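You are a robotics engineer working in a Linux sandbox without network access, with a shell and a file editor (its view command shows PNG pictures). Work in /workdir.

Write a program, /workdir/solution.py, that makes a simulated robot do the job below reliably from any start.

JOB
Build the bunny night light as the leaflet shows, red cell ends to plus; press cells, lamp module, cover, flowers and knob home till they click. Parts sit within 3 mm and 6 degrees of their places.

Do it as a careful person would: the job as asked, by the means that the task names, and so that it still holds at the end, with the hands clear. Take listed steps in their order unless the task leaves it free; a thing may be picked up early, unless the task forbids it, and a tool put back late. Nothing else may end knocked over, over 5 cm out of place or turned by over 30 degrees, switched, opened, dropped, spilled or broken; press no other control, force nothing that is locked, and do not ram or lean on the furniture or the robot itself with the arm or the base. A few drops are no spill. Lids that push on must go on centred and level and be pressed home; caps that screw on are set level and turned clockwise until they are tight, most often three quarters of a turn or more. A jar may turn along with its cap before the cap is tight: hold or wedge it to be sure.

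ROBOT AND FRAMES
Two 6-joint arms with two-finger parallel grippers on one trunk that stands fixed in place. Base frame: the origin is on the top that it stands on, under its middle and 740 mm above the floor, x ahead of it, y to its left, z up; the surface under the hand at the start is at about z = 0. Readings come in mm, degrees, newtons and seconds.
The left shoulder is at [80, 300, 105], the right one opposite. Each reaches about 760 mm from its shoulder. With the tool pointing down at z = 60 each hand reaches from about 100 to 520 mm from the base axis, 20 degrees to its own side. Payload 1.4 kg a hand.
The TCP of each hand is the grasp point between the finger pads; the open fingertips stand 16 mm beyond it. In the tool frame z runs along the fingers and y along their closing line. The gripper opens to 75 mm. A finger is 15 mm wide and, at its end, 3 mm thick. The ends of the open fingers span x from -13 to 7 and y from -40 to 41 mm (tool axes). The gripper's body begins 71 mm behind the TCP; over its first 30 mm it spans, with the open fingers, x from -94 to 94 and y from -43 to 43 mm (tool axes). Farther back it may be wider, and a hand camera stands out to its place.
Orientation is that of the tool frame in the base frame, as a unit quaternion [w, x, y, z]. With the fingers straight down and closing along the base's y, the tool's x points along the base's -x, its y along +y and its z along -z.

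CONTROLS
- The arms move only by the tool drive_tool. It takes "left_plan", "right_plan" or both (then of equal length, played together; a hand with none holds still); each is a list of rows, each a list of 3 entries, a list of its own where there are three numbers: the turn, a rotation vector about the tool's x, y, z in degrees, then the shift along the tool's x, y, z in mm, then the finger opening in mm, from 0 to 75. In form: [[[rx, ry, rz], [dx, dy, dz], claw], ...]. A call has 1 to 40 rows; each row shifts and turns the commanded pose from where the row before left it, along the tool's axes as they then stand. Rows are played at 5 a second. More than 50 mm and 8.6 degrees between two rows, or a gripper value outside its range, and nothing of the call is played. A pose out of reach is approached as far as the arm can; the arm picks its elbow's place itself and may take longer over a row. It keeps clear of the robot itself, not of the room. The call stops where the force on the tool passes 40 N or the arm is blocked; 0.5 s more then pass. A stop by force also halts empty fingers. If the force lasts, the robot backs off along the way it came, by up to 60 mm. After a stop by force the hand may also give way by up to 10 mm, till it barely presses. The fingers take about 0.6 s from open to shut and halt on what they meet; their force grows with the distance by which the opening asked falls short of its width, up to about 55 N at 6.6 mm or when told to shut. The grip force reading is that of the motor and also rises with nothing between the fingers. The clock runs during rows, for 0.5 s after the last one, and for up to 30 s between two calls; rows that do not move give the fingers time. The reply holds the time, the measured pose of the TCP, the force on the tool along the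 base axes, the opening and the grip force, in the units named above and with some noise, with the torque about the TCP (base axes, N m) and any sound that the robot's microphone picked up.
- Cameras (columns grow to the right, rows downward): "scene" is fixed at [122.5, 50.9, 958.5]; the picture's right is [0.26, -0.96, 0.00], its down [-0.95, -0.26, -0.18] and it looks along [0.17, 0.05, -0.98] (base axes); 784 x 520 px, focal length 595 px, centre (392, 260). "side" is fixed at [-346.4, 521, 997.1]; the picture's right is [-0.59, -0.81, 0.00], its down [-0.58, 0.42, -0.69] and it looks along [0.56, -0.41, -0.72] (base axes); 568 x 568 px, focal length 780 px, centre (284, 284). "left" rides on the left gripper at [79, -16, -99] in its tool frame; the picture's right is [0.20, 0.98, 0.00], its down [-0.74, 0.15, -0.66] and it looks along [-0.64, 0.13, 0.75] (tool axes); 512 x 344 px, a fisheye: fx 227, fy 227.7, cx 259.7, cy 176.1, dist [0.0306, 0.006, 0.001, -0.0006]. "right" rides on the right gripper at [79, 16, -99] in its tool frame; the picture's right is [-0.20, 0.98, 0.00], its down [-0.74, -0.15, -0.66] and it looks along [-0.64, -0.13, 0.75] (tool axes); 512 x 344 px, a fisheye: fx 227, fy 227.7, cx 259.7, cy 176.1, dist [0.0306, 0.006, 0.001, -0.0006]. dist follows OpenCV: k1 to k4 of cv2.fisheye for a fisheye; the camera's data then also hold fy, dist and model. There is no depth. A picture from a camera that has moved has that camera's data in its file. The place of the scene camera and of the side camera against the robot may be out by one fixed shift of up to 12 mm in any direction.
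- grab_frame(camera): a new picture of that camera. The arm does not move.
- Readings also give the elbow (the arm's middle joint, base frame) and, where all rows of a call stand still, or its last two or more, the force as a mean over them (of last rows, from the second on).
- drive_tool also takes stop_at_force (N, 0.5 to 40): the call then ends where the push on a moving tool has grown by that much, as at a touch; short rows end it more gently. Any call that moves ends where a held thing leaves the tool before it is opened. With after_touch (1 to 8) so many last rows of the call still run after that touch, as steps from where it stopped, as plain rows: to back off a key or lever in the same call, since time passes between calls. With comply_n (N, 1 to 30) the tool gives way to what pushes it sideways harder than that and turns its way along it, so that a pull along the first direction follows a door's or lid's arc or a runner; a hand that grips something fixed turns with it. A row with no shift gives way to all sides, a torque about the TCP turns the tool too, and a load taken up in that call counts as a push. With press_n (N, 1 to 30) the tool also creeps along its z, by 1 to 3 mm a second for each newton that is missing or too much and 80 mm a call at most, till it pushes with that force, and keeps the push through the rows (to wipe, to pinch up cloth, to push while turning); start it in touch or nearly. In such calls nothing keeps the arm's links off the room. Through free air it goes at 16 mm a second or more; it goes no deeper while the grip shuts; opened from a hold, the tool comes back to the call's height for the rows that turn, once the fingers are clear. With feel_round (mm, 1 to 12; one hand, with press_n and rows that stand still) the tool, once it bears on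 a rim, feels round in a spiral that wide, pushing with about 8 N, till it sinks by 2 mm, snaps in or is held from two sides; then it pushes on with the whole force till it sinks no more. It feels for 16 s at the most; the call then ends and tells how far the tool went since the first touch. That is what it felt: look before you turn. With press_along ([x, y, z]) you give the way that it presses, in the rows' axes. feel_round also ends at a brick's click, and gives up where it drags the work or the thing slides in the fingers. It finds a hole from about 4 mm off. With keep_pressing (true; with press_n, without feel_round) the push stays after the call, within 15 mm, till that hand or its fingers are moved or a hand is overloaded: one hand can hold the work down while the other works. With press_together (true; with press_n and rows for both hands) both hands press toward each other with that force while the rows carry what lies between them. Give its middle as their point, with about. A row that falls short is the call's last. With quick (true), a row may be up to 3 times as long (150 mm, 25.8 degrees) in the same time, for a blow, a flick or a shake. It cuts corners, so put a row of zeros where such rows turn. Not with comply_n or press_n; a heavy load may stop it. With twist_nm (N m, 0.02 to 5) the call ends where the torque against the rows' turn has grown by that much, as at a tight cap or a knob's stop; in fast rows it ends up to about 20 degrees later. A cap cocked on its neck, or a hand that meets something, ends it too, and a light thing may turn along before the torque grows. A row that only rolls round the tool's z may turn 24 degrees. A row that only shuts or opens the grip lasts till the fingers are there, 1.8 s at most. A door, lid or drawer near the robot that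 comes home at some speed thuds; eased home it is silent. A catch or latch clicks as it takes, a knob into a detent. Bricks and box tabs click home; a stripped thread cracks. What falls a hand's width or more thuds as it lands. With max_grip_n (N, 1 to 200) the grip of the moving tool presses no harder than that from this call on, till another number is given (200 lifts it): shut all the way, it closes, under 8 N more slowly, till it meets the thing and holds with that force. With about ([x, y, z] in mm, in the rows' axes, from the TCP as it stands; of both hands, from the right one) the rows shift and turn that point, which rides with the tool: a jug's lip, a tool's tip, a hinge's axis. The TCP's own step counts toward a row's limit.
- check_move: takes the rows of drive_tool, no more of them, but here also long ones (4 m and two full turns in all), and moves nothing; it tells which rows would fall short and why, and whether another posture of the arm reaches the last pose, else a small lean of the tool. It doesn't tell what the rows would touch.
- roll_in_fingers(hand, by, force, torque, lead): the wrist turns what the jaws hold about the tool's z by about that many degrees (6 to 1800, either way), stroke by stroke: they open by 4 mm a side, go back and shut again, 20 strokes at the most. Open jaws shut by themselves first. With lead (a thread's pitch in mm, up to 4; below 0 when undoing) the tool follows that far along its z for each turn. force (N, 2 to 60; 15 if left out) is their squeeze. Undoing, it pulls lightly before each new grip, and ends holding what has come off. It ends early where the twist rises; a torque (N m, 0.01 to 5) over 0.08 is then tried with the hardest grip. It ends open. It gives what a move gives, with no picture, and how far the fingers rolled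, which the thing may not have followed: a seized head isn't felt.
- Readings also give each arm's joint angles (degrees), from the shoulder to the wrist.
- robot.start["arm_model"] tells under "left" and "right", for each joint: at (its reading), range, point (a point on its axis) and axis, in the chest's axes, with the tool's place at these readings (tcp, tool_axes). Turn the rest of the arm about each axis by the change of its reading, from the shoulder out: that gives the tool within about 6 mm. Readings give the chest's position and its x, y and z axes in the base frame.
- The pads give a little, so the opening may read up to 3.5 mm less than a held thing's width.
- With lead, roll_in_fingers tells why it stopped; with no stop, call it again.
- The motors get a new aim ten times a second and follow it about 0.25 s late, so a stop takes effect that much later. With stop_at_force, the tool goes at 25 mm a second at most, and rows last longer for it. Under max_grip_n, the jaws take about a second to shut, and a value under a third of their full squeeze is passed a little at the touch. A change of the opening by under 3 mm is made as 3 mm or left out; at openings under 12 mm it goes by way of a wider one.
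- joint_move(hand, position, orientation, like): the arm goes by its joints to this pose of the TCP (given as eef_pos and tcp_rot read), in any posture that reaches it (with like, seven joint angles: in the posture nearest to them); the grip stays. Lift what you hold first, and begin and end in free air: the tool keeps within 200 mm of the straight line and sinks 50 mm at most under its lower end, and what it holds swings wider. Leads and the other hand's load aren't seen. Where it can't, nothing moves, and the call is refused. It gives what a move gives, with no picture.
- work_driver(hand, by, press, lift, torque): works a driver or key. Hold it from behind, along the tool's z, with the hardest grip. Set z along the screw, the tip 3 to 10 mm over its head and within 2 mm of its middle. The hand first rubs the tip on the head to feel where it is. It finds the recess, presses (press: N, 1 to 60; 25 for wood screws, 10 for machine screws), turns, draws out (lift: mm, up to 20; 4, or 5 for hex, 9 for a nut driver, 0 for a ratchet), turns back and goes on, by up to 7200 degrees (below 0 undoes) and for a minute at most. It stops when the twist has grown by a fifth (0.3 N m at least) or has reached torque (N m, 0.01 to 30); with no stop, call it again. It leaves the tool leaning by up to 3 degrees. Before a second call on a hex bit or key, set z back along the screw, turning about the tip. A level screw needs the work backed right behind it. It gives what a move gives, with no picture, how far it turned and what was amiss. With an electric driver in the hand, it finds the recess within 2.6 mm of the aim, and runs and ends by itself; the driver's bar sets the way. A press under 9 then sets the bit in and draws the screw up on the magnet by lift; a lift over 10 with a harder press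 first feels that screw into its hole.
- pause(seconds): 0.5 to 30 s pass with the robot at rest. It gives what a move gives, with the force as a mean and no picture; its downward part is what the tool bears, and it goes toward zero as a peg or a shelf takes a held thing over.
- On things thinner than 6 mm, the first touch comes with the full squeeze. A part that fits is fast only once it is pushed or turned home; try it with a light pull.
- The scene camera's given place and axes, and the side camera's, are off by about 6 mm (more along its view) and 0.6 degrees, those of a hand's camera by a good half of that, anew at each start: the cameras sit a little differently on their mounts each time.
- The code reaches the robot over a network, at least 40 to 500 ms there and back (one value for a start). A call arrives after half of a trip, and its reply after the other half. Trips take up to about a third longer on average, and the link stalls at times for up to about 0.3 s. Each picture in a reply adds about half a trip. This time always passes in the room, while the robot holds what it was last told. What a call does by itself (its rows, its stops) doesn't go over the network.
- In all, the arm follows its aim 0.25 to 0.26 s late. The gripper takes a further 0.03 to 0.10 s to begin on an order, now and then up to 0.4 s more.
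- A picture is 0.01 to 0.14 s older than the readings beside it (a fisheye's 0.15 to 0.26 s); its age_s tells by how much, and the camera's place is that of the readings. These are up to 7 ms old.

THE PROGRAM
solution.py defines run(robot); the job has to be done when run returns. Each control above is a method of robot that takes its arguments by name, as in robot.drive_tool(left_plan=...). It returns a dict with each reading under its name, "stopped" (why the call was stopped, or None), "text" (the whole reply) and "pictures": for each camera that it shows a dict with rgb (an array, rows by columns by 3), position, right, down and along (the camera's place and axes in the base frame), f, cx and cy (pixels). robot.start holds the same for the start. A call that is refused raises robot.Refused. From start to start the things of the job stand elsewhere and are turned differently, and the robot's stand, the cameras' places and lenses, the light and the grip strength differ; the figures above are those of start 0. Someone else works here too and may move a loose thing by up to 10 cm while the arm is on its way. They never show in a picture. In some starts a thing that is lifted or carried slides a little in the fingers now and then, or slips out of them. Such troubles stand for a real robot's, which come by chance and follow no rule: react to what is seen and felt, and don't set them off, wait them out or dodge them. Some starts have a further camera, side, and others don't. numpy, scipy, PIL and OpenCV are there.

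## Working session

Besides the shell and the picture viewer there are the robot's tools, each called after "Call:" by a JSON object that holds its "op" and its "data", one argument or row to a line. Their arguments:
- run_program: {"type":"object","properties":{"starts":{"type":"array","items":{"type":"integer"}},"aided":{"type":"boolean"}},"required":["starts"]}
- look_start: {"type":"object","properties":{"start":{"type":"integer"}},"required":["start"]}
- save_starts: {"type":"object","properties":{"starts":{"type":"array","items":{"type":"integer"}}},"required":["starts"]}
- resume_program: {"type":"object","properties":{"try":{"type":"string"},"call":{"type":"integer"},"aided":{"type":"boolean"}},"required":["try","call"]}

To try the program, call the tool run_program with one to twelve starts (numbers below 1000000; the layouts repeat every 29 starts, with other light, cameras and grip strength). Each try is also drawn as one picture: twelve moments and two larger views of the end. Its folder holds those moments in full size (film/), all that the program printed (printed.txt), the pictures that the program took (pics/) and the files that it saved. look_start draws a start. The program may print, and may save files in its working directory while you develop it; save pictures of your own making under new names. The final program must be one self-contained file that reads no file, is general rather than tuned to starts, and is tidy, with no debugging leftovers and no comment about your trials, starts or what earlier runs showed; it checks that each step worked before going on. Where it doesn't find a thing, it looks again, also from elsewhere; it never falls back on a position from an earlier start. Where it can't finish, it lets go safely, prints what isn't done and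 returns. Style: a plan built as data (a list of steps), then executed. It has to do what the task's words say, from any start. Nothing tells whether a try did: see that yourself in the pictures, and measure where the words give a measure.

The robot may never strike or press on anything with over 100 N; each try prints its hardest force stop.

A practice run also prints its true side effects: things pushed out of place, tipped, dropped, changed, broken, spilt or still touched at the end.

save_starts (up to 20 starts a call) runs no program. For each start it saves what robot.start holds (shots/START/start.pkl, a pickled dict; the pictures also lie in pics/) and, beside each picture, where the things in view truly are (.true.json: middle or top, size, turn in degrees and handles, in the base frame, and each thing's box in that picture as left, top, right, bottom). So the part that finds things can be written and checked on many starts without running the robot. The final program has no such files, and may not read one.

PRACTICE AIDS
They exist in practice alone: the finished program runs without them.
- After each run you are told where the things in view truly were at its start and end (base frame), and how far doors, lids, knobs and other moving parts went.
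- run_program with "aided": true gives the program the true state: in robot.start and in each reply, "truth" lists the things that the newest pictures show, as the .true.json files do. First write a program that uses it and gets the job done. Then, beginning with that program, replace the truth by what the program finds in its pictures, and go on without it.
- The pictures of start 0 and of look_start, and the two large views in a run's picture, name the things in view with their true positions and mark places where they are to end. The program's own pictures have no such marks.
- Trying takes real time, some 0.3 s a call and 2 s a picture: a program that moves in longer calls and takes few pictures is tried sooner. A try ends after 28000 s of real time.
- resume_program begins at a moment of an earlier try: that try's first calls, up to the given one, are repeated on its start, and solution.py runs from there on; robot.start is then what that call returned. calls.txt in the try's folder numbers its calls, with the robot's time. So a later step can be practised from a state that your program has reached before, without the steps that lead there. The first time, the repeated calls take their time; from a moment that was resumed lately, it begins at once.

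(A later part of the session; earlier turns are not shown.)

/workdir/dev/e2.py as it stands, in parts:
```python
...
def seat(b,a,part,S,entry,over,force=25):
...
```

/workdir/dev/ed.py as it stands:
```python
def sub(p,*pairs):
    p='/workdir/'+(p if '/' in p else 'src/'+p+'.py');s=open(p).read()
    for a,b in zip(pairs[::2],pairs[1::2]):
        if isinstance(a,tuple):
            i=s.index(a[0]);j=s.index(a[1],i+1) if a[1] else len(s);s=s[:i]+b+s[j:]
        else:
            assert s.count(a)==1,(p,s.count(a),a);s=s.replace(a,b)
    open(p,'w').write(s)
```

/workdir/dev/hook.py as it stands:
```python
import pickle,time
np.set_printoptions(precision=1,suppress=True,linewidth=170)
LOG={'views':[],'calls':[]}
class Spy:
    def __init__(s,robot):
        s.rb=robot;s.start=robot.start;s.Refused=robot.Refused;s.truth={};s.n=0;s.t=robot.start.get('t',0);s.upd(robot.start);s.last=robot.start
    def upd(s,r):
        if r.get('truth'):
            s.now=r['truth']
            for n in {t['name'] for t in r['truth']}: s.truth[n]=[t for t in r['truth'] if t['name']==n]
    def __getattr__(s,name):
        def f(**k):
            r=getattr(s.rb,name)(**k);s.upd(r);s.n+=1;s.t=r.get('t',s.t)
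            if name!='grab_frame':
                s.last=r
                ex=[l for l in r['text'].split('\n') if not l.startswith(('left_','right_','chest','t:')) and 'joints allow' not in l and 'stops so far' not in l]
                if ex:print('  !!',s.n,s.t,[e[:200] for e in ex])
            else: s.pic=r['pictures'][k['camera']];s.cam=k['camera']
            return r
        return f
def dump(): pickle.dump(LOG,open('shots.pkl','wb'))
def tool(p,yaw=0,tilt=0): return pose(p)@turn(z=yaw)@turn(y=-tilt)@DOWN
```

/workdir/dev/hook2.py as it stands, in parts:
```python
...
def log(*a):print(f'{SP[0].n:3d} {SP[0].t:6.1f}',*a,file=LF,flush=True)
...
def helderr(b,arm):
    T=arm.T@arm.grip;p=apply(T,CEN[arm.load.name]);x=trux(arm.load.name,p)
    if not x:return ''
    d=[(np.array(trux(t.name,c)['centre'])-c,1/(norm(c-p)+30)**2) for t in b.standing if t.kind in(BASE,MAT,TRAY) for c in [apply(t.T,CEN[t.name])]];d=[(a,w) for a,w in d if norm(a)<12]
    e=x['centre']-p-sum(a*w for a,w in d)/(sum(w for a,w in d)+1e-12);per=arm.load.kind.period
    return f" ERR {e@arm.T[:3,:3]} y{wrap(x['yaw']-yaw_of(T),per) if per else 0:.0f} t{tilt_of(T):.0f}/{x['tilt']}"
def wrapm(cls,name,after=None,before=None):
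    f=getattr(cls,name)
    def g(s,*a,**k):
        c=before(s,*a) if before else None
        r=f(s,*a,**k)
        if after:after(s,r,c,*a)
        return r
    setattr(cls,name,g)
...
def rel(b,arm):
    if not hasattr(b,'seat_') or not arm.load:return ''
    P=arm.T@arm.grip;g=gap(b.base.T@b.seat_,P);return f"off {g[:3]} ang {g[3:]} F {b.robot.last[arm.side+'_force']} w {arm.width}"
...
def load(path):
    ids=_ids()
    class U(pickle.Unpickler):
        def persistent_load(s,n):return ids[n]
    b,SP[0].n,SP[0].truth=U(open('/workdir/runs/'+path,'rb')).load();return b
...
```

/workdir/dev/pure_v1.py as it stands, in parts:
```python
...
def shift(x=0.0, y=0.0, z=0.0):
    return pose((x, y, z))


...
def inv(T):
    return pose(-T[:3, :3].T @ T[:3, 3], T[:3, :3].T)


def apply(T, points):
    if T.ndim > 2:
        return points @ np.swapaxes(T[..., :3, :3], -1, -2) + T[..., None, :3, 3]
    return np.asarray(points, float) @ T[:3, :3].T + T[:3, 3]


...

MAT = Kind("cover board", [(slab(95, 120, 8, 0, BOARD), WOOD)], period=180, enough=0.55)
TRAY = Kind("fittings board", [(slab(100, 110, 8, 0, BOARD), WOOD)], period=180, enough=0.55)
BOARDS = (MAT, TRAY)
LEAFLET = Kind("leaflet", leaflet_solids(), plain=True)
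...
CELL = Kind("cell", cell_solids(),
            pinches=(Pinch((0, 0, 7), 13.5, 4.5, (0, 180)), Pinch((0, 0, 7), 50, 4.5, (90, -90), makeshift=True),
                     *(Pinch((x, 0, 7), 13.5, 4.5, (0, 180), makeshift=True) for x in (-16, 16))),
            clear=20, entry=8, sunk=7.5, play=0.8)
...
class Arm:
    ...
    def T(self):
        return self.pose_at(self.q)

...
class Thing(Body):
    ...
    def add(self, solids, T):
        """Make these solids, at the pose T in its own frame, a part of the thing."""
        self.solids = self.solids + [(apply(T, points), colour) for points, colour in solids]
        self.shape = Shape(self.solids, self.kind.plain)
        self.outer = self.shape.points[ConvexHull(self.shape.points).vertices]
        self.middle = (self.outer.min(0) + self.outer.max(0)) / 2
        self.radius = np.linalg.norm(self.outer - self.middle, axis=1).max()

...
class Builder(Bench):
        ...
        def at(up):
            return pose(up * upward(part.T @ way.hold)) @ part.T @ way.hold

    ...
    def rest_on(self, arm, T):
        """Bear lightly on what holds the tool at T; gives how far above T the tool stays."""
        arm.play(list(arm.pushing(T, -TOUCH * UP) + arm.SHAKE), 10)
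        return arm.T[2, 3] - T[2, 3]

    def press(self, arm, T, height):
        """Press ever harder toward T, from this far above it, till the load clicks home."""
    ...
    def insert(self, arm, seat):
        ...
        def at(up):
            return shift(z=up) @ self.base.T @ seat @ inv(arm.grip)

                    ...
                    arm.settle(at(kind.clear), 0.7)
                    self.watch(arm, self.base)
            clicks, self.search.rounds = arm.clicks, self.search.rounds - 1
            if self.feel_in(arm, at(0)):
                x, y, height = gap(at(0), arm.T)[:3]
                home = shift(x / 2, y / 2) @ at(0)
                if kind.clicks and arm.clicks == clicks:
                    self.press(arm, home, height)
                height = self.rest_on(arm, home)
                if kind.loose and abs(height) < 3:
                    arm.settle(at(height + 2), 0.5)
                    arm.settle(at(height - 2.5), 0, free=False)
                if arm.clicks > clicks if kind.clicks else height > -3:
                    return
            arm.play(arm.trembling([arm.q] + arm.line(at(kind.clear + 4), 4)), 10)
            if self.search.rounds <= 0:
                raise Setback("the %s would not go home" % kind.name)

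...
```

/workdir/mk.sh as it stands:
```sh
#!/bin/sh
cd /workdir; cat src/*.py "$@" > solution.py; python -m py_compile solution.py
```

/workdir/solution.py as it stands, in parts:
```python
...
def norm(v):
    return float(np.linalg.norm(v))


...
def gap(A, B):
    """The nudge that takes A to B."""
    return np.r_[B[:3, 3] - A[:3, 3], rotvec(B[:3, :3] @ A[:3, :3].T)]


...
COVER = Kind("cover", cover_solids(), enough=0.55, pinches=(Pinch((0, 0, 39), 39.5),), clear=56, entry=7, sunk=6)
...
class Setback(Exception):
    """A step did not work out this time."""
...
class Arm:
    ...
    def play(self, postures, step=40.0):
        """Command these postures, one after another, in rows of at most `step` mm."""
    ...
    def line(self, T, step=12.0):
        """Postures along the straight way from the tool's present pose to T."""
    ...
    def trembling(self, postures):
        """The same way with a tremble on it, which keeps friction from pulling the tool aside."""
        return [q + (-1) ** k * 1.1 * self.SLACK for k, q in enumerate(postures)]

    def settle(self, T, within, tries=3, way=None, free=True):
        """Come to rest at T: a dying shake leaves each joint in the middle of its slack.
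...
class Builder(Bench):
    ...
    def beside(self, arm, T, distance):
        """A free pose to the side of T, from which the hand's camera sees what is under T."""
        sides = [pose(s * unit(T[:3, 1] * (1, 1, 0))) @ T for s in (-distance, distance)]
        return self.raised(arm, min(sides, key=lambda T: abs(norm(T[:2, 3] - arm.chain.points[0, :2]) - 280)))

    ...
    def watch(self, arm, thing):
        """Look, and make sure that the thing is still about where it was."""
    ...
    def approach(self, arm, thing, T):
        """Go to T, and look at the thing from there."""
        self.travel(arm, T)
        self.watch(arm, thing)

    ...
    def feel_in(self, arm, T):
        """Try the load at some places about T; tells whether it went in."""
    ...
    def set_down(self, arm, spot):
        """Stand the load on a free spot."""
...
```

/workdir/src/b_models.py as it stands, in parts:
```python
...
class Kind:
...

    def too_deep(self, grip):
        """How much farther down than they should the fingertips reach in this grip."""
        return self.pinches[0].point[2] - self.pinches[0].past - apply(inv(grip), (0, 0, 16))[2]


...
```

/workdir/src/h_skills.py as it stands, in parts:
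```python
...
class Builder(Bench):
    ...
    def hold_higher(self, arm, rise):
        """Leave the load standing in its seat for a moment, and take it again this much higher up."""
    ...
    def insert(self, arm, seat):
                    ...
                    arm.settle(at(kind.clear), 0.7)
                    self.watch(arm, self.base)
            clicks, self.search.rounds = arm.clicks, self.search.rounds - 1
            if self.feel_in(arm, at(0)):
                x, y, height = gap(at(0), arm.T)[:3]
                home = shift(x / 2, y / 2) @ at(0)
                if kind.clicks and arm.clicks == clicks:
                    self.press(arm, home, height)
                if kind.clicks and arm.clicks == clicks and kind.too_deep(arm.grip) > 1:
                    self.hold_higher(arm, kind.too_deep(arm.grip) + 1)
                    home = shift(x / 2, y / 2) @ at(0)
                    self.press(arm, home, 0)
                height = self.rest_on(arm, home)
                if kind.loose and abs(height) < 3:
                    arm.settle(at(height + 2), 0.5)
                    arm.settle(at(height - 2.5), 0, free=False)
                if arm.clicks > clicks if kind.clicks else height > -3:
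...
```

```bash
cd /workdir/dev && ./q <<'E'
from ed import *
sub('b_models',('''
    def too_deep(self, grip):''','''

MAT = Kind'''),'')
sub('h_skills',('''                if kind.clicks and arm.clicks == clicks and kind.too_deep''','''                if kind.loose and abs(height)'''),
'''                height = self.rest_on(arm, home)
                tips = apply(inv(arm.grip), (0, 0, 16))[2]
                if kind is CELL and arm.clicks == clicks and tips < 1.5:  # they bear on the holder before it is home
                    self.hold_higher(arm, 4 - tips)
                    home = shift(x / 2, y / 2) @ at(0)
                    self.press(arm, home, max(height, 0))
                    self.rest_on(arm, home)
''')
E
cd /workdir && cat > dev/e14.py <<'E'
PLAN=PLAN[:2]
_pr=Builder.press;DID=set()
def _press(b,arm,T,height):
    if id(arm.load) not in DID and arm.load.kind is CELL:
        DID.add(id(arm.load));g=arm.grip;b.hold_higher(arm,-4 if len(DID)==1 else -2.5);T=T@g@inv(arm.grip)
    return _pr(b,arm,T,height)
Builder.press=_press
wrapm(Builder,'hold_higher',lambda b,r,c,arm,rise:log('  HIGHER',rise,apply(inv(arm.grip), (0, 0, 16))[2],rel(b,arm),helderr(b,arm)))
E
./mk.sh dev/hook.py dev/hook2.py dev/e14.py; diff <(cat src/*.py) dev/pure_v1.py
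```

```text
1129,1130c1129
<           ([4.0, 0.5, 5.0, 2.0, 14.0, 3.0], 0.85),
<           ([3.0, 1.0, 4.0, 5.0, 14.0, 12.0], 0.7))
---
>           ([4.0, 0.5, 5.0, 2.0, 14.0, 3.0], 0.85))
1698c1697
<         arm.opening, over, lag = way.opening, part.top - at(0)[2, 3] + 26, 0.0
---
>         arm.opening, over = way.opening, part.top - at(0)[2, 3] + 26
1700c1699
<         for up in (over, over, over, 0, 0, 0):
---
>         for up in (over, over, over, 0, 0):
1705c1704
<                 arm.settle(at(-lag), 0, free=False)
---
>                 arm.settle(at(0), 0, free=False)
1707,1708c1706
<                 miss = gap(at(0), arm.T)
<                 if norm(miss[:2]) < 2 and abs(miss[2]) < 1.5:
---
>                 if norm(gap(at(0), arm.T)[:2]) < 2:
1710d1707
<                 lag = np.clip(lag + 0.7 * miss[2], -3, 3)
1750,1758d1746
<     def hold_higher(self, arm, rise):
<         """Leave the load standing in its seat for a moment, and take it again this much higher up."""
<         before = arm.T
<         arm.fingers(arm.width + 6)
<         with contextlib.suppress(Stopped):
<             arm.settle(shift(z=rise) @ before, 0.6, 2)
<         arm.fingers(0)
<         arm.grip = pose(apply(inv(arm.T), before[:3, 3]) * (1, 0, 1)) @ arm.grip
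< 
1815c1803
<         kind, planned = arm.load.kind, arm.grip
---
>         kind = arm.load.kind
1823,1824d1810
<         if norm(gap(planned, arm.grip)[3:]) > 10:
<             raise Setback("the %s has turned in the fingers" % kind.name)
1837,1842d1822
<                 tips = apply(inv(arm.grip), (0, 0, 16))[2]
<                 if kind is CELL and arm.clicks == clicks and tips < 1.5:  # they bear on the holder before it is home
<                     self.hold_higher(arm, 4 - tips)
<                     home = shift(x / 2, y / 2) @ at(0)
<                     self.press(arm, home, max(height, 0))
<                     self.rest_on(arm, home)
```

Call:
{"op": "run_program", "data": {
  "starts": [222,231,3],
  "aided": true
}}

```text
start 222: the program ran to its end; ended at 162 s after 67 calls; force stops 0; side effects: none; picture: runs/046_start222/film.png
truly, at the start (base frame, mm): night light base middle [279.0, 92.0, 29.0], turned -80.0 degrees; yellow diffuser middle [360.0, -148.0, 27.0], turned -82.0 degrees; hollow bunny shade middle [370.0, 266.0, 47.0], turned 105.0 degrees; battery cell middle [269.0, -58.0, 16.0], turned -83.0 degrees; battery cell middle [314.0, -53.0, 16.0], turned -83.0 degrees; lamp module middle [295.0, -150.0, 25.0], turned -83.0 degrees; green lamp cover middle [352.0, 401.0, 32.0], turned -94.0 degrees; wooden dimmer knob middle [369.0, -81.0, 18.0], turned -83.0 degrees; pink flower peg middle [420.0, -35.0, 16.0], turned -83.0 degrees; pink flower peg middle [427.0, -90.0, 16.0], turned -83.0 degrees; pink flower peg middle [433.0, -145.0, 16.0], turned -83.0 degrees; night light cover board middle [313.0, 330.0, 5.0], turned -85.0 degrees; night light fittings board middle [350.0, -104.0, 6.0], turned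 -83.0 degrees; night light leaflet middle [585.0, 141.0, 133.0], turned -91.0 degrees
truly, at the end (base frame, mm): night light base middle [278.0, 92.0, 29.0], turned -80.0 degrees; yellow diffuser middle [360.0, -148.0, 27.0], turned -82.0 degrees; hollow bunny shade middle [370.0, 266.0, 47.0], turned 105.0 degrees; battery cell middle [309.0, 97.0, 25.0], turned -80.0 degrees; battery cell middle [248.0, 86.0, 25.0], turned -80.0 degrees; lamp module middle [295.0, -150.0, 25.0], turned -83.0 degrees; green lamp cover middle [352.0, 401.0, 32.0], turned -94.0 degrees; wooden dimmer knob middle [369.0, -81.0, 18.0], turned -83.0 degrees; pink flower peg middle [420.0, -35.0, 16.0], turned -83.0 degrees; pink flower peg middle [426.0, -90.0, 16.0], turned -83.0 degrees; pink flower peg middle [433.0, -144.0, 16.0], turned -84.0 degrees; night light cover board middle [313.0, 330.0, 5.0], turned -85.0 degrees
[67] The night light is built.

start 231: the program ran to its end; ended at 193 s after 79 calls; force stops 0; side effects: none; picture: runs/046_start231/film.png
truly, at the start (base frame, mm): night light base middle [281.0, 95.0, 29.0], turned -84.0 degrees; yellow diffuser middle [352.0, -152.0, 27.0], turned -84.0 degrees; hollow bunny shade middle [184.0, 237.0, 45.0], turned 77.0 degrees; battery cell middle [265.0, -58.0, 16.0], turned -86.0 degrees; battery cell middle [310.0, -55.0, 16.0], turned -86.0 degrees; lamp module middle [287.0, -151.0, 25.0], turned -86.0 degrees; green lamp cover middle [331.0, 338.0, 32.0], turned 60.0 degrees; wooden dimmer knob middle [365.0, -86.0, 18.0], turned -86.0 degrees; pink flower peg middle [418.0, -43.0, 16.0], turned -86.0 degrees; pink flower peg middle [421.0, -97.0, 16.0], turned -86.0 degrees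; pink flower peg middle [425.0, -152.0, 16.0], turned -86.0 degrees; night light cover board middle [300.0, 308.0, 5.0], turned -72.0 degrees; night light fittings board middle [344.0, -108.0, 6.0], turned -86.0 degrees; night light leaflet middle [599.0, 49.0, 133.0], turned -78.0 degrees
truly, at the end (base frame, mm): night light base middle [349.0, 94.0, 29.0], turned -84.0 degrees; yellow diffuser middle [351.0, -152.0, 27.0], turned -84.0 degrees; hollow bunny shade middle [184.0, 237.0, 45.0], turned 77.0 degrees; battery cell middle [380.0, 97.0, 25.0], turned -84.0 degrees; battery cell middle [318.0, 91.0, 26.0], turned -84.0 degrees; lamp module middle [286.0, -152.0, 25.0], turned -86.0 degrees; green lamp cover middle [331.0, 338.0, 32.0], turned 60.0 degrees; wooden dimmer knob middle [363.0, -86.0, 18.0], turned -86.0 degrees; pink flower peg middle [416.0, -42.0, 16.0], turned -86.0 degrees; pink flower peg middle [420.0, -97.0, 16.0], turned -86.0 degrees; pink flower peg middle [424.0, -152.0, 16.0], turned -86.0 degrees; night light cover board middle [300.0, 308.0, 5.0], turned -72.0 degrees
[19] first cell: the cell slipped out of the fingers
[79] The night light is built.

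start 3: the program ran to its end; ended at 154 s after 57 calls; force stops 0; side effects: none; picture: runs/046_start3/film.png
truly, at the start (base frame, mm): night light base middle [284.0, -41.0, 29.0], turned -95.0 degrees; yellow diffuser middle [306.0, -297.0, 27.0], turned -96.0 degrees; hollow bunny shade middle [277.0, 241.0, 47.0], turned 63.0 degrees; battery cell middle [241.0, -186.0, 16.0], turned -98.0 degrees; battery cell middle [286.0, -193.0, 16.0], turned -98.0 degrees; lamp module middle [242.0, -282.0, 25.0], turned -98.0 degrees; green lamp cover middle [400.0, 151.0, 32.0], turned -100.0 degrees; wooden dimmer knob middle [332.0, -235.0, 18.0], turned -98.0 degrees; pink flower peg middle [393.0, -203.0, 16.0], turned -98.0 degrees; pink flower peg middle [386.0, -258.0, 16.0], turned -98.0 degrees; pink flower peg middle [378.0, -312.0, 16.0], turned -98.0 degrees; night light fittings board middle [308.0, -251.0, 6.0], turned -98.0 degrees; night light cover board middle [350.0, 160.0, 5.0], turned -100.0 degrees; night light leaflet middle [601.0, -130.0, 133.0], turned -100.0 degrees
truly, at the end (base frame, mm): night light base middle [284.0, -41.0, 29.0], turned -95.0 degrees; yellow diffuser middle [306.0, -297.0, 27.0], turned -96.0 degrees; hollow bunny shade middle [277.0, 241.0, 47.0], turned 63.0 degrees; battery cell middle [314.0, -44.0, 25.0], turned -96.0 degrees; battery cell middle [253.0, -38.0, 26.0], turned -95.0 degrees; lamp module middle [243.0, -282.0, 25.0], turned -98.0 degrees; green lamp cover middle [400.0, 151.0, 32.0], turned -100.0 degrees; wooden dimmer knob middle [332.0, -235.0, 18.0], turned -98.0 degrees; pink flower peg middle [393.0, -203.0, 16.0], turned -98.0 degrees; pink flower peg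 middle [386.0, -258.0, 16.0], turned -98.0 degrees; pink flower peg middle [378.0, -312.0, 16.0], turned -98.0 degrees; night light fittings board middle [308.0, -251.0, 6.0], turned -98.0 degrees; night light cover board middle [350.0, 160.0, 5.0], turned -100.0 degrees
[57] The night light is built.
```

```bash
cd /workdir && for s in 222 3; do grep -hE "picked|press|HIGHER|GRIP|DONE" runs/046_start$s/log.txt | cut -c1-170; echo; done; sed -n '16,200p' runs/046_start231/log.txt | cut -c1-170
```

```text
 12   41.1   picked w 12.9 grip err [-0.4  0.  -0.7 -0.  -0.2 -0.1]
 25   69.5   HIGHER -4 -2.797322472859843 off [-0.6  1.1  5.8] ang [ 0.6  0.4 -0.1] F [0.3, -0.6, 0.4] w 12.9  ERR [-1.3 -0.  -0.2] y-1 t1/3
 28   75.7   press False off [-3.4  1.2 -0.1] ang [ 0.2  0.5 -0.1] F [-0.4, -0.1, 30.2] w 12.9
 33   86.7   HIGHER 6.797322472859843 4.504452779563474 off [-1.2  0.6  4.7] ang [ 0.5  0.2 -0.1] F [1.6, 0.1, 0.1] w 12.9  ERR [-0.8  0.7 -0.3] y-1 t1/3
 34   89.5   press True off [-1.  -0.2 -1.5] ang [-0.3  0.  -0.2] F [-1.1, 1.3, 11.3] w 12.9
 37   94.7 DONE cell [313.3  96.7  25. ] y-80 t0 TRUE [309  97  25] y-81 t2 | base [282.8  91.3  29. ] y-80 t0 TRUE [279  92  29] y-80 t0
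 43  105.5   picked w 12.9 grip err [ 1.2  0.   0.4 -0.1  0.1  0. ]
 54  129.8   HIGHER -2.5 0.17200175123713102 off [-0.7 -0.8  5.3] ang [ 0.3  0.3 -0.1] F [-0.6, -0.1, 1.4] w 12.9  ERR [ 0.4  0.4 -1.6] y-0 t1/3
 57  135.7   press False off [-2.5 -0.5 -1.7] ang [ 0.1  0.4 -0.1] F [-2.5, -0.5, 28.7] w 12.9
 62  146.5   HIGHER 3.827998248762869 3.6647665805348755 off [-1.  -1.7  1.3] ang [ 0.1  0.1 -0.2] F [0.2, -0.7, 0.2] w 12.9  ERR [ 1.1  1.8 -1.6] y0 t0/2
 63  149.1   press True off [-0.9 -2.1 -2.2] ang [-0.3 -0.  -0.2] F [-1.1, 0.3, 10.4] w 12.9
 66  154.2 DONE cell [252.2  86.2  25. ] y-80 t0 TRUE [248  86  25] y-80 t2 | base [282.7  91.7  29. ] y-80 t0 TRUE [278  92  29] y-80 t0

 12   44.3   picked w 12.9 grip err [-0.9 -0.   0.4  0.1 -0.1 -0.1]
 23   71.7   HIGHER -4 -0.39906995990420313 off [-0.2  0.7  4.5] ang [ 0.1 -0.   0.2] F [-0.9, -1.2, -0.9] w 12.9  ERR [ 0.8 -0.4 -0.5] y0 t0/2
 26   78.7   press False off [-2.3  0.6 -2.3] ang [-0.1  0.7  0.2] F [-0.9, 0.6, 28.2] w 12.9
 31   90.6   HIGHER 4.399069959904203 3.4366726733773625 off [0.5 0.8 1.5] ang [0.  0.4 0. ] F [1.0, -0.3, 0.3] w 12.9  ERR [ 0.9  0.3 -1.4] y0 t0/1
 32   93.6   press True off [-0.7  1.8 -2.4] ang [0.2 0.5 0. ] F [-0.7, -0.2, 12.0] w 12.9
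 35   99.3 DONE cell [314.6 -41.5  25.1] y-95 t0 TRUE [315 -44  25] y-95 t1 | base [283.7 -38.6  29.1] y-95 t0 TRUE [284 -41  29] y-95 t0
 41  110.8   picked w 12.9 grip err [ 0.4  0.   0.5 -0.1  0.2 -0.1]
 52  137.1   HIGHER -2.5 0.2881784965434768 off [-0.4  0.5  5.4] ang [-0.2  0.3  0.3] F [-0.5, -1.0, 0.0] w 12.9  ERR [ 0.4 -0.3 -0.6] y0 t0/0
 53  140.1   press True off [-0.9  1.2  0.1] ang [0.2 0.3 0.2] F [-0.6, 0.0, 14.5] w 12.9
 56  145.8 DONE cell [252.9 -36.   25. ] y-95 t0 TRUE [253 -38  26] y-95 t0 | base [283.7 -38.9  29. ] y-95 t0 TRUE [284 -41  29] y-95 t0

  3    7.5 PICK left effort 6 tool [-0.  0. -1.] cell [265.5 -50.4  16. ] y-86 t0 TRUE [265 -58  16] y-86 t0
  6   31.3   look#1 l j [ 6.5 16.6 -1.1] fitt100 base12 cell77 cell85 flow82 flow86 knob95 
  8   34.5   look#2 l j [-2.9  3.2 -1. ] fitt100 base4 cell83 cell90 lamp58 flow81 flow84 knob98 
 10   37.4   look#3 l j [0.4 1.  0.1] fitt100 base7 cell87 cell91 lamp60 flow76 flow85 flow76 knob95 
 12   40.5   look#4 l j [-0.6 -0.4  0.3] fitt100 base5 cell87 cell85 lamp24 flow79 flow78 knob98 
 14   43.4   look#5 l j [0.4 0.5 0.2] fitt100 base5 cell93 cell86 flow81 flow89 knob98 
 16   45.8   picked w 12.9 grip err [-0.5 -0.  -0.6  0.1  0.   0.1]
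 16   45.8 INSERT base [279.6 100.3  29. ] y-84 t0 TRUE [349  94  29] y-84 t0
 18   51.4   look#6 l j [-0.1 -0.5  1.3] fitt94 base10 | held 0.73/66 ERR [ 1.1 -1.6 -1.8] y0 t1/2
 19   54.6 >>   !! 19 54.6 ['stopped in row 10 (left hand): the held thing left the tool; the commanded pose is now the measured one']
 19   54.6 >> first cell: the cell slipped out of the fingers
 23   65.7   scene#7 fitt99 mat91 base10 cove98 cell98 lamp94 flow93 flow88 flow95 diff92 knob78 bunn95
 23   65.7   find cell [204.4  88.3   7. ] y-84 t0 TRUE [205  83   7] y-84 t177 seen 0.95
 23   65.7   find base [348.5  99.   29. ] y-84 t0 TRUE [349  94  29] y-84 t0 seen 0.89
 23   65.7 PICK left effort 7 tool [-0.  0. -1.] cell [204.4  88.3   7. ] y-84 t0 TRUE [205  83   7] y-84 t177
 25   77.0   look#8 l j [-0.6  1.   0.3] fitt97 cell95 base83 
 27   80.1   look#9 l j [ 0.1 -0.  -0.1] fitt100 cell95 base81 
 29   84.1   look#10 l j [-0.2  0.3 -0.2] fitt100 cell91 base79 
 31   86.5   picked w 12.9 grip err [-1.2  0.  -1.5 -0.1 -0.1  0. ]
 31   86.5 INSERT base [348.7  98.3  29. ] y-84 t0 TRUE [349  94  29] y-84 t0
 33   92.5   look#11 l j [0.4 0.1 1.6] fitt100 base92 | held 0.70/60 ERR [ 0.7 -0.3  0.7] y0 t0/180
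 37  100.2   look#12 l j [0.5 0.7 0.1] fitt99 base92 | held 0.60/63 ERR [ 0.4 -0.1 -0.1] y0 t0/180
 40  108.7   rest -1.9 off [-0.2 -0.4  6.1] ang [-0.   0.2  0.1] F [1.6, -0.4, 1.1] w 12.9
 44  115.7   HIGHER -4 -2.488346332900255 off [-0.  -0.4  6.1] ang [-0.   0.   0.2] F [-0.3, -0.8, 1.1] w 12.9  ERR [0.3 0.2 0.1] y-0 t0/179
 47  122.0   press False off [-1.9 -1.7 -2.4] ang [-0.1  0.7 -0.2] F [0.3, -1.2, 27.6] w 12.9
 48  125.5   rest -0.7 off [ 0.1 -1.5  2.8] ang [-0.1  0.1 -0.2] F [1.4, -1.6, 2.6] w 12.9
 51  130.2   HIGHER 6.488346332900255 2.921646243400515 off [ 0.4 -1.4  2.8] ang [-0.   0.3 -0.4] F [0.5, -0.1, -0.1] w 12.9  ERR [ 1.4 -0.2 -0.2] y1 t0/179
 52  132.9 >>   !! 52 132.9 ['heard: snap']
 52  132.9   press True off [-0.3 -2.7 -2.6] ang [-0.7  0.  -0.3] F [-1.6, 0.0, 13.1] w 12.9
 53  135.7   rest -0.5 off [ 0.2 -1.9 -0.5] ang [-0.4  0.1 -0.2] F [-0.2, -0.1, 1.1] w 12.9
 53  135.7   let go off [ 0.2 -1.9 -0.5] ang [-0.4  0.1 -0.2] F [-0.2, -0.1, 1.1] w 12.9
 55  138.0 DONE cell [379.9 100.1  24.9] y-84 t0 TRUE [380  97  25] y-84 t180 | base [349.1  97.   29. ] y-84 t0 TRUE [349  94  29] y-84 t0
 55  138.0 PICK left effort 7 tool [-0.  0. -1.] cell [309.7 -51.9  16. ] y-86 t0 TRUE [310 -55  16] y-86 t0
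 57  142.4   look#13 l j [ 1.2 -0.8 -1.8] fitt99 cell90 flow91 flow85 knob96 base96 
 59  145.5   look#14 l j [-0.8  0.8 -0.3] fitt100 cell83 flow88 flow86 knob94 base92 
 61  148.1   picked w 12.9 grip err [-0.2  0.  -1.1 -0.1 -0.1  0.1]
 61  148.1 INSERT base [348.9  96.4  28.9] y-84 t0 TRUE [349  94  29] y-84 t0
 63  154.1   look#15 l j [-0.6 -0.5  0.5] fitt95 base88 | held 0.69/59 ERR [-0.1 -0.4 -0.2] y0 t0/2
 67  161.8   look#16 l j [0.6 0.1 0.5] fitt93 base89 | held 0.67/60 ERR [ 0.4 -0.6 -0.9] y0 t0/2
 70  170.3   rest -2.6 off [-0.5 -0.7  5.4] ang [-0.1  0.3 -0. ] F [1.1, -0.4, 0.1] w 12.9
 74  177.7   HIGHER -2.5 -0.07161367022129994 off [-0.6 -0.7  5.4] ang [-0.   0.4 -0. ] F [0.0, 0.3, -0.1] w 12.9  ERR [ 0.9 -0.4 -0.5] y0 t0/3
 75  180.5 >>   !! 75 180.5 ['heard: snap']
 75  180.5   press True off [-0.6 -1.8 -1.2] ang [-0.4  0.3  0.1] F [-1.2, 0.9, 13.8] w 12.9
 76  183.2   rest -1.1 off [ 0.3 -1.   0.4] ang [-0.2  0.1  0.2] F [-0.6, 0.9, 1.4] w 12.9
 76  183.2   let go off [ 0.3 -1.   0.4] ang [-0.2  0.1  0.2] F [-0.6, 0.9, 1.4] w 12.9
 78  185.3 DONE cell [318.2  93.4  24.9] y-84 t0 TRUE [318  91  26] y-84 t2 | base [349.1  96.5  28.9] y-84 t0 TRUE [349  94  29] y-84 t0
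 79  193.2 >> The night light is built.
 79  193.2 cpu 25.223107313
```

```bash
cd /workdir && ./mk.sh && cp solution.py dev/pure_v2.py && awk 'length>120' solution.py; python -m pyflakes solution.py 2>&1 | head; grep -n "def insert" -A42 solution.py; head -32 solution.py
```

```text
python3.13: No module named pyflakes
1813:    def insert(self, arm, seat):
1814-        """Bring the load home in its seat on the base."""
1815-        kind, planned = arm.load.kind, arm.grip
1816-
1817-        def at(up):
1818-            return shift(z=up) @ self.base.T @ seat @ inv(arm.grip)
1819-
1820-        if kind is COVER:  # from above its place, it hides the base
1821-            self.approach(arm, self.base, self.beside(arm, at(kind.clear + 8), 100))
1822-        self.approach(arm, self.base, at(kind.clear + 8))
1823-        if norm(gap(planned, arm.grip)[3:]) > 10:
1824-            raise Setback("the %s has turned in the fingers" % kind.name)
1825-        while True:
1826-            for _ in range(3):
1827-                if norm(gap(at(kind.clear), arm.T)[:3] * (1, 1, 0.5)) > 1:
1828-                    arm.settle(at(kind.clear), 0.7)
1829-                    self.watch(arm, self.base)
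1830-            clicks, self.search.rounds = arm.clicks, self.search.rounds - 1
1831-            if self.feel_in(arm, at(0)):
1832-                x, y, height = gap(at(0), arm.T)[:3]
1833-                home = shift(x / 2, y / 2) @ at(0)
1834-                if kind.clicks and arm.clicks == clicks:
1835-                    self.press(arm, home, height)
1836-                height = self.rest_on(arm, home)
1837-                tips = apply(inv(arm.grip), (0, 0, 16))[2]
1838-                if kind is CELL and arm.clicks == clicks and tips < 1.5:  # they bear on the holder before it is home
1839-                    self.hold_higher(arm, 4 - tips)
1840-                    home = shift(x / 2, y / 2) @ at(0)
1841-                    self.press(arm, home, max(height, 0))
1842-                    self.rest_on(arm, home)
1843-                if kind.loose and abs(height) < 3:
1844-                    arm.settle(at(height + 2), 0.5)
1845-                    arm.settle(at(height - 2.5), 0, free=False)
1846-                if arm.clicks > clicks if kind.clicks else height > -3:
1847-                    return
1848-            arm.play(arm.trembling([arm.q] + arm.line(at(kind.clear + 4), 4)), 10)
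1849-            if self.search.rounds <= 0:
1850-                raise Setback("the %s would not go home" % kind.name)
1851-
1852-    def set_down(self, arm, spot):
1853-        """Stand the load on a free spot."""
1854-        def at(up):
1855-            return shift(z=up) @ spot @ inv(arm.grip)
"""Builds the bunny night light.

PLAN, at the end of this file, lists the leaflet's steps. Each part is found by fitting a model of it to the pictures,
picked up by the arm that suits it, felt into its seat and pressed home. A step counts as done when the part has been
heard to click or, for the two parts that only sit in their places, when the hand's camera shows it there.
"""
import contextlib
import copy
import functools
import itertools
from dataclasses import dataclass

import cv2
import numpy as np
from scipy.spatial import ConvexHull, QhullError

# ----------------------------------------------------------------------------
# Geometry. Poses are 4x4 matrices; lengths are in mm, angles in degrees.
# ----------------------------------------------------------------------------

UP = np.array([0.0, 0.0, 1.0])


def norm(v):
    return float(np.linalg.norm(v))


def unit(v):
    v = np.asarray(v, float)
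    return v / np.maximum(np.linalg.norm(v, axis=-1, keepdims=True), 1e-12)
```

```bash
cd /workdir/dev && ./q <<'E'
from ed import *
sub('h_skills',('''    def insert(self, arm, seat):''','''    def set_down('''),'''    def over_seat(self, arm, seat, up):
        """The tool's pose with the load this far above its seat on the base."""
        return shift(z=up) @ self.base.T @ seat @ inv(arm.grip)

    def push_home(self, arm, seat, clicks):
        """Take the load, which has found its way in, down its seat; tells whether it got home.

        `clicks` is how many had been heard before it met the seat."""
        kind, at = arm.load.kind, functools.partial(self.over_seat, arm, seat)
        x, y, height = gap(at(0), arm.T)[:3]
        aside = shift(x / 2, y / 2)
        if kind.clicks and arm.clicks == clicks:
            self.press(arm, aside @ at(0), height)
        height = self.rest_on(arm, aside @ at(0))
        fingertips = apply(inv(arm.grip), (0, 0, 16))[2]
        if kind is CELL and arm.clicks == clicks and fingertips < 1.5:  # they meet the holder before the cell is home
            self.hold_higher(arm, 4 - fingertips)
            self.press(arm, aside @ at(0), max(height, 0))
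            self.rest_on(arm, aside @ at(0))
        if kind.loose and abs(height) < 3:
            arm.settle(at(height + 2), 0.5)
            arm.settle(at(height - 2.5), 0, free=False)
        return arm.clicks > clicks if kind.clicks else height > -3

    def insert(self, arm, seat):
        """Bring the load home in its seat on the base."""
        kind, planned, at = arm.load.kind, arm.grip, functools.partial(self.over_seat, arm, seat)
        if kind is COVER:  # from above its place, it hides the base
            self.approach(arm, self.base, self.beside(arm, at(kind.clear + 8), 100))
        self.approach(arm, self.base, at(kind.clear + 8))
        if norm(gap(planned, arm.grip)[3:]) > 10:
            raise Setback("the %s has turned in the fingers" % kind.name)
        while True:
            for _ in range(3):
                if norm(gap(at(kind.clear), arm.T)[:3] * (1, 1, 0.5)) > 1:
                    arm.settle(at(kind.clear), 0.7)
                    self.watch(arm, self.base)
            clicks, self.search.rounds = arm.clicks, self.search.rounds - 1
            if self.feel_in(arm, at(0)) and self.push_home(arm, seat, clicks):
                return
            arm.play(arm.trembling([arm.q] + arm.line(at(kind.clear + 4), 4)), 10)
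            if self.search.rounds <= 0:
                raise Setback("the %s would not go home" % kind.name)

''')
E
cd /workdir && ./mk.sh && cp solution.py dev/pure_v2.py && awk 'length>120' solution.py; wc -l solution.py
```

```text
1998 solution.py
```

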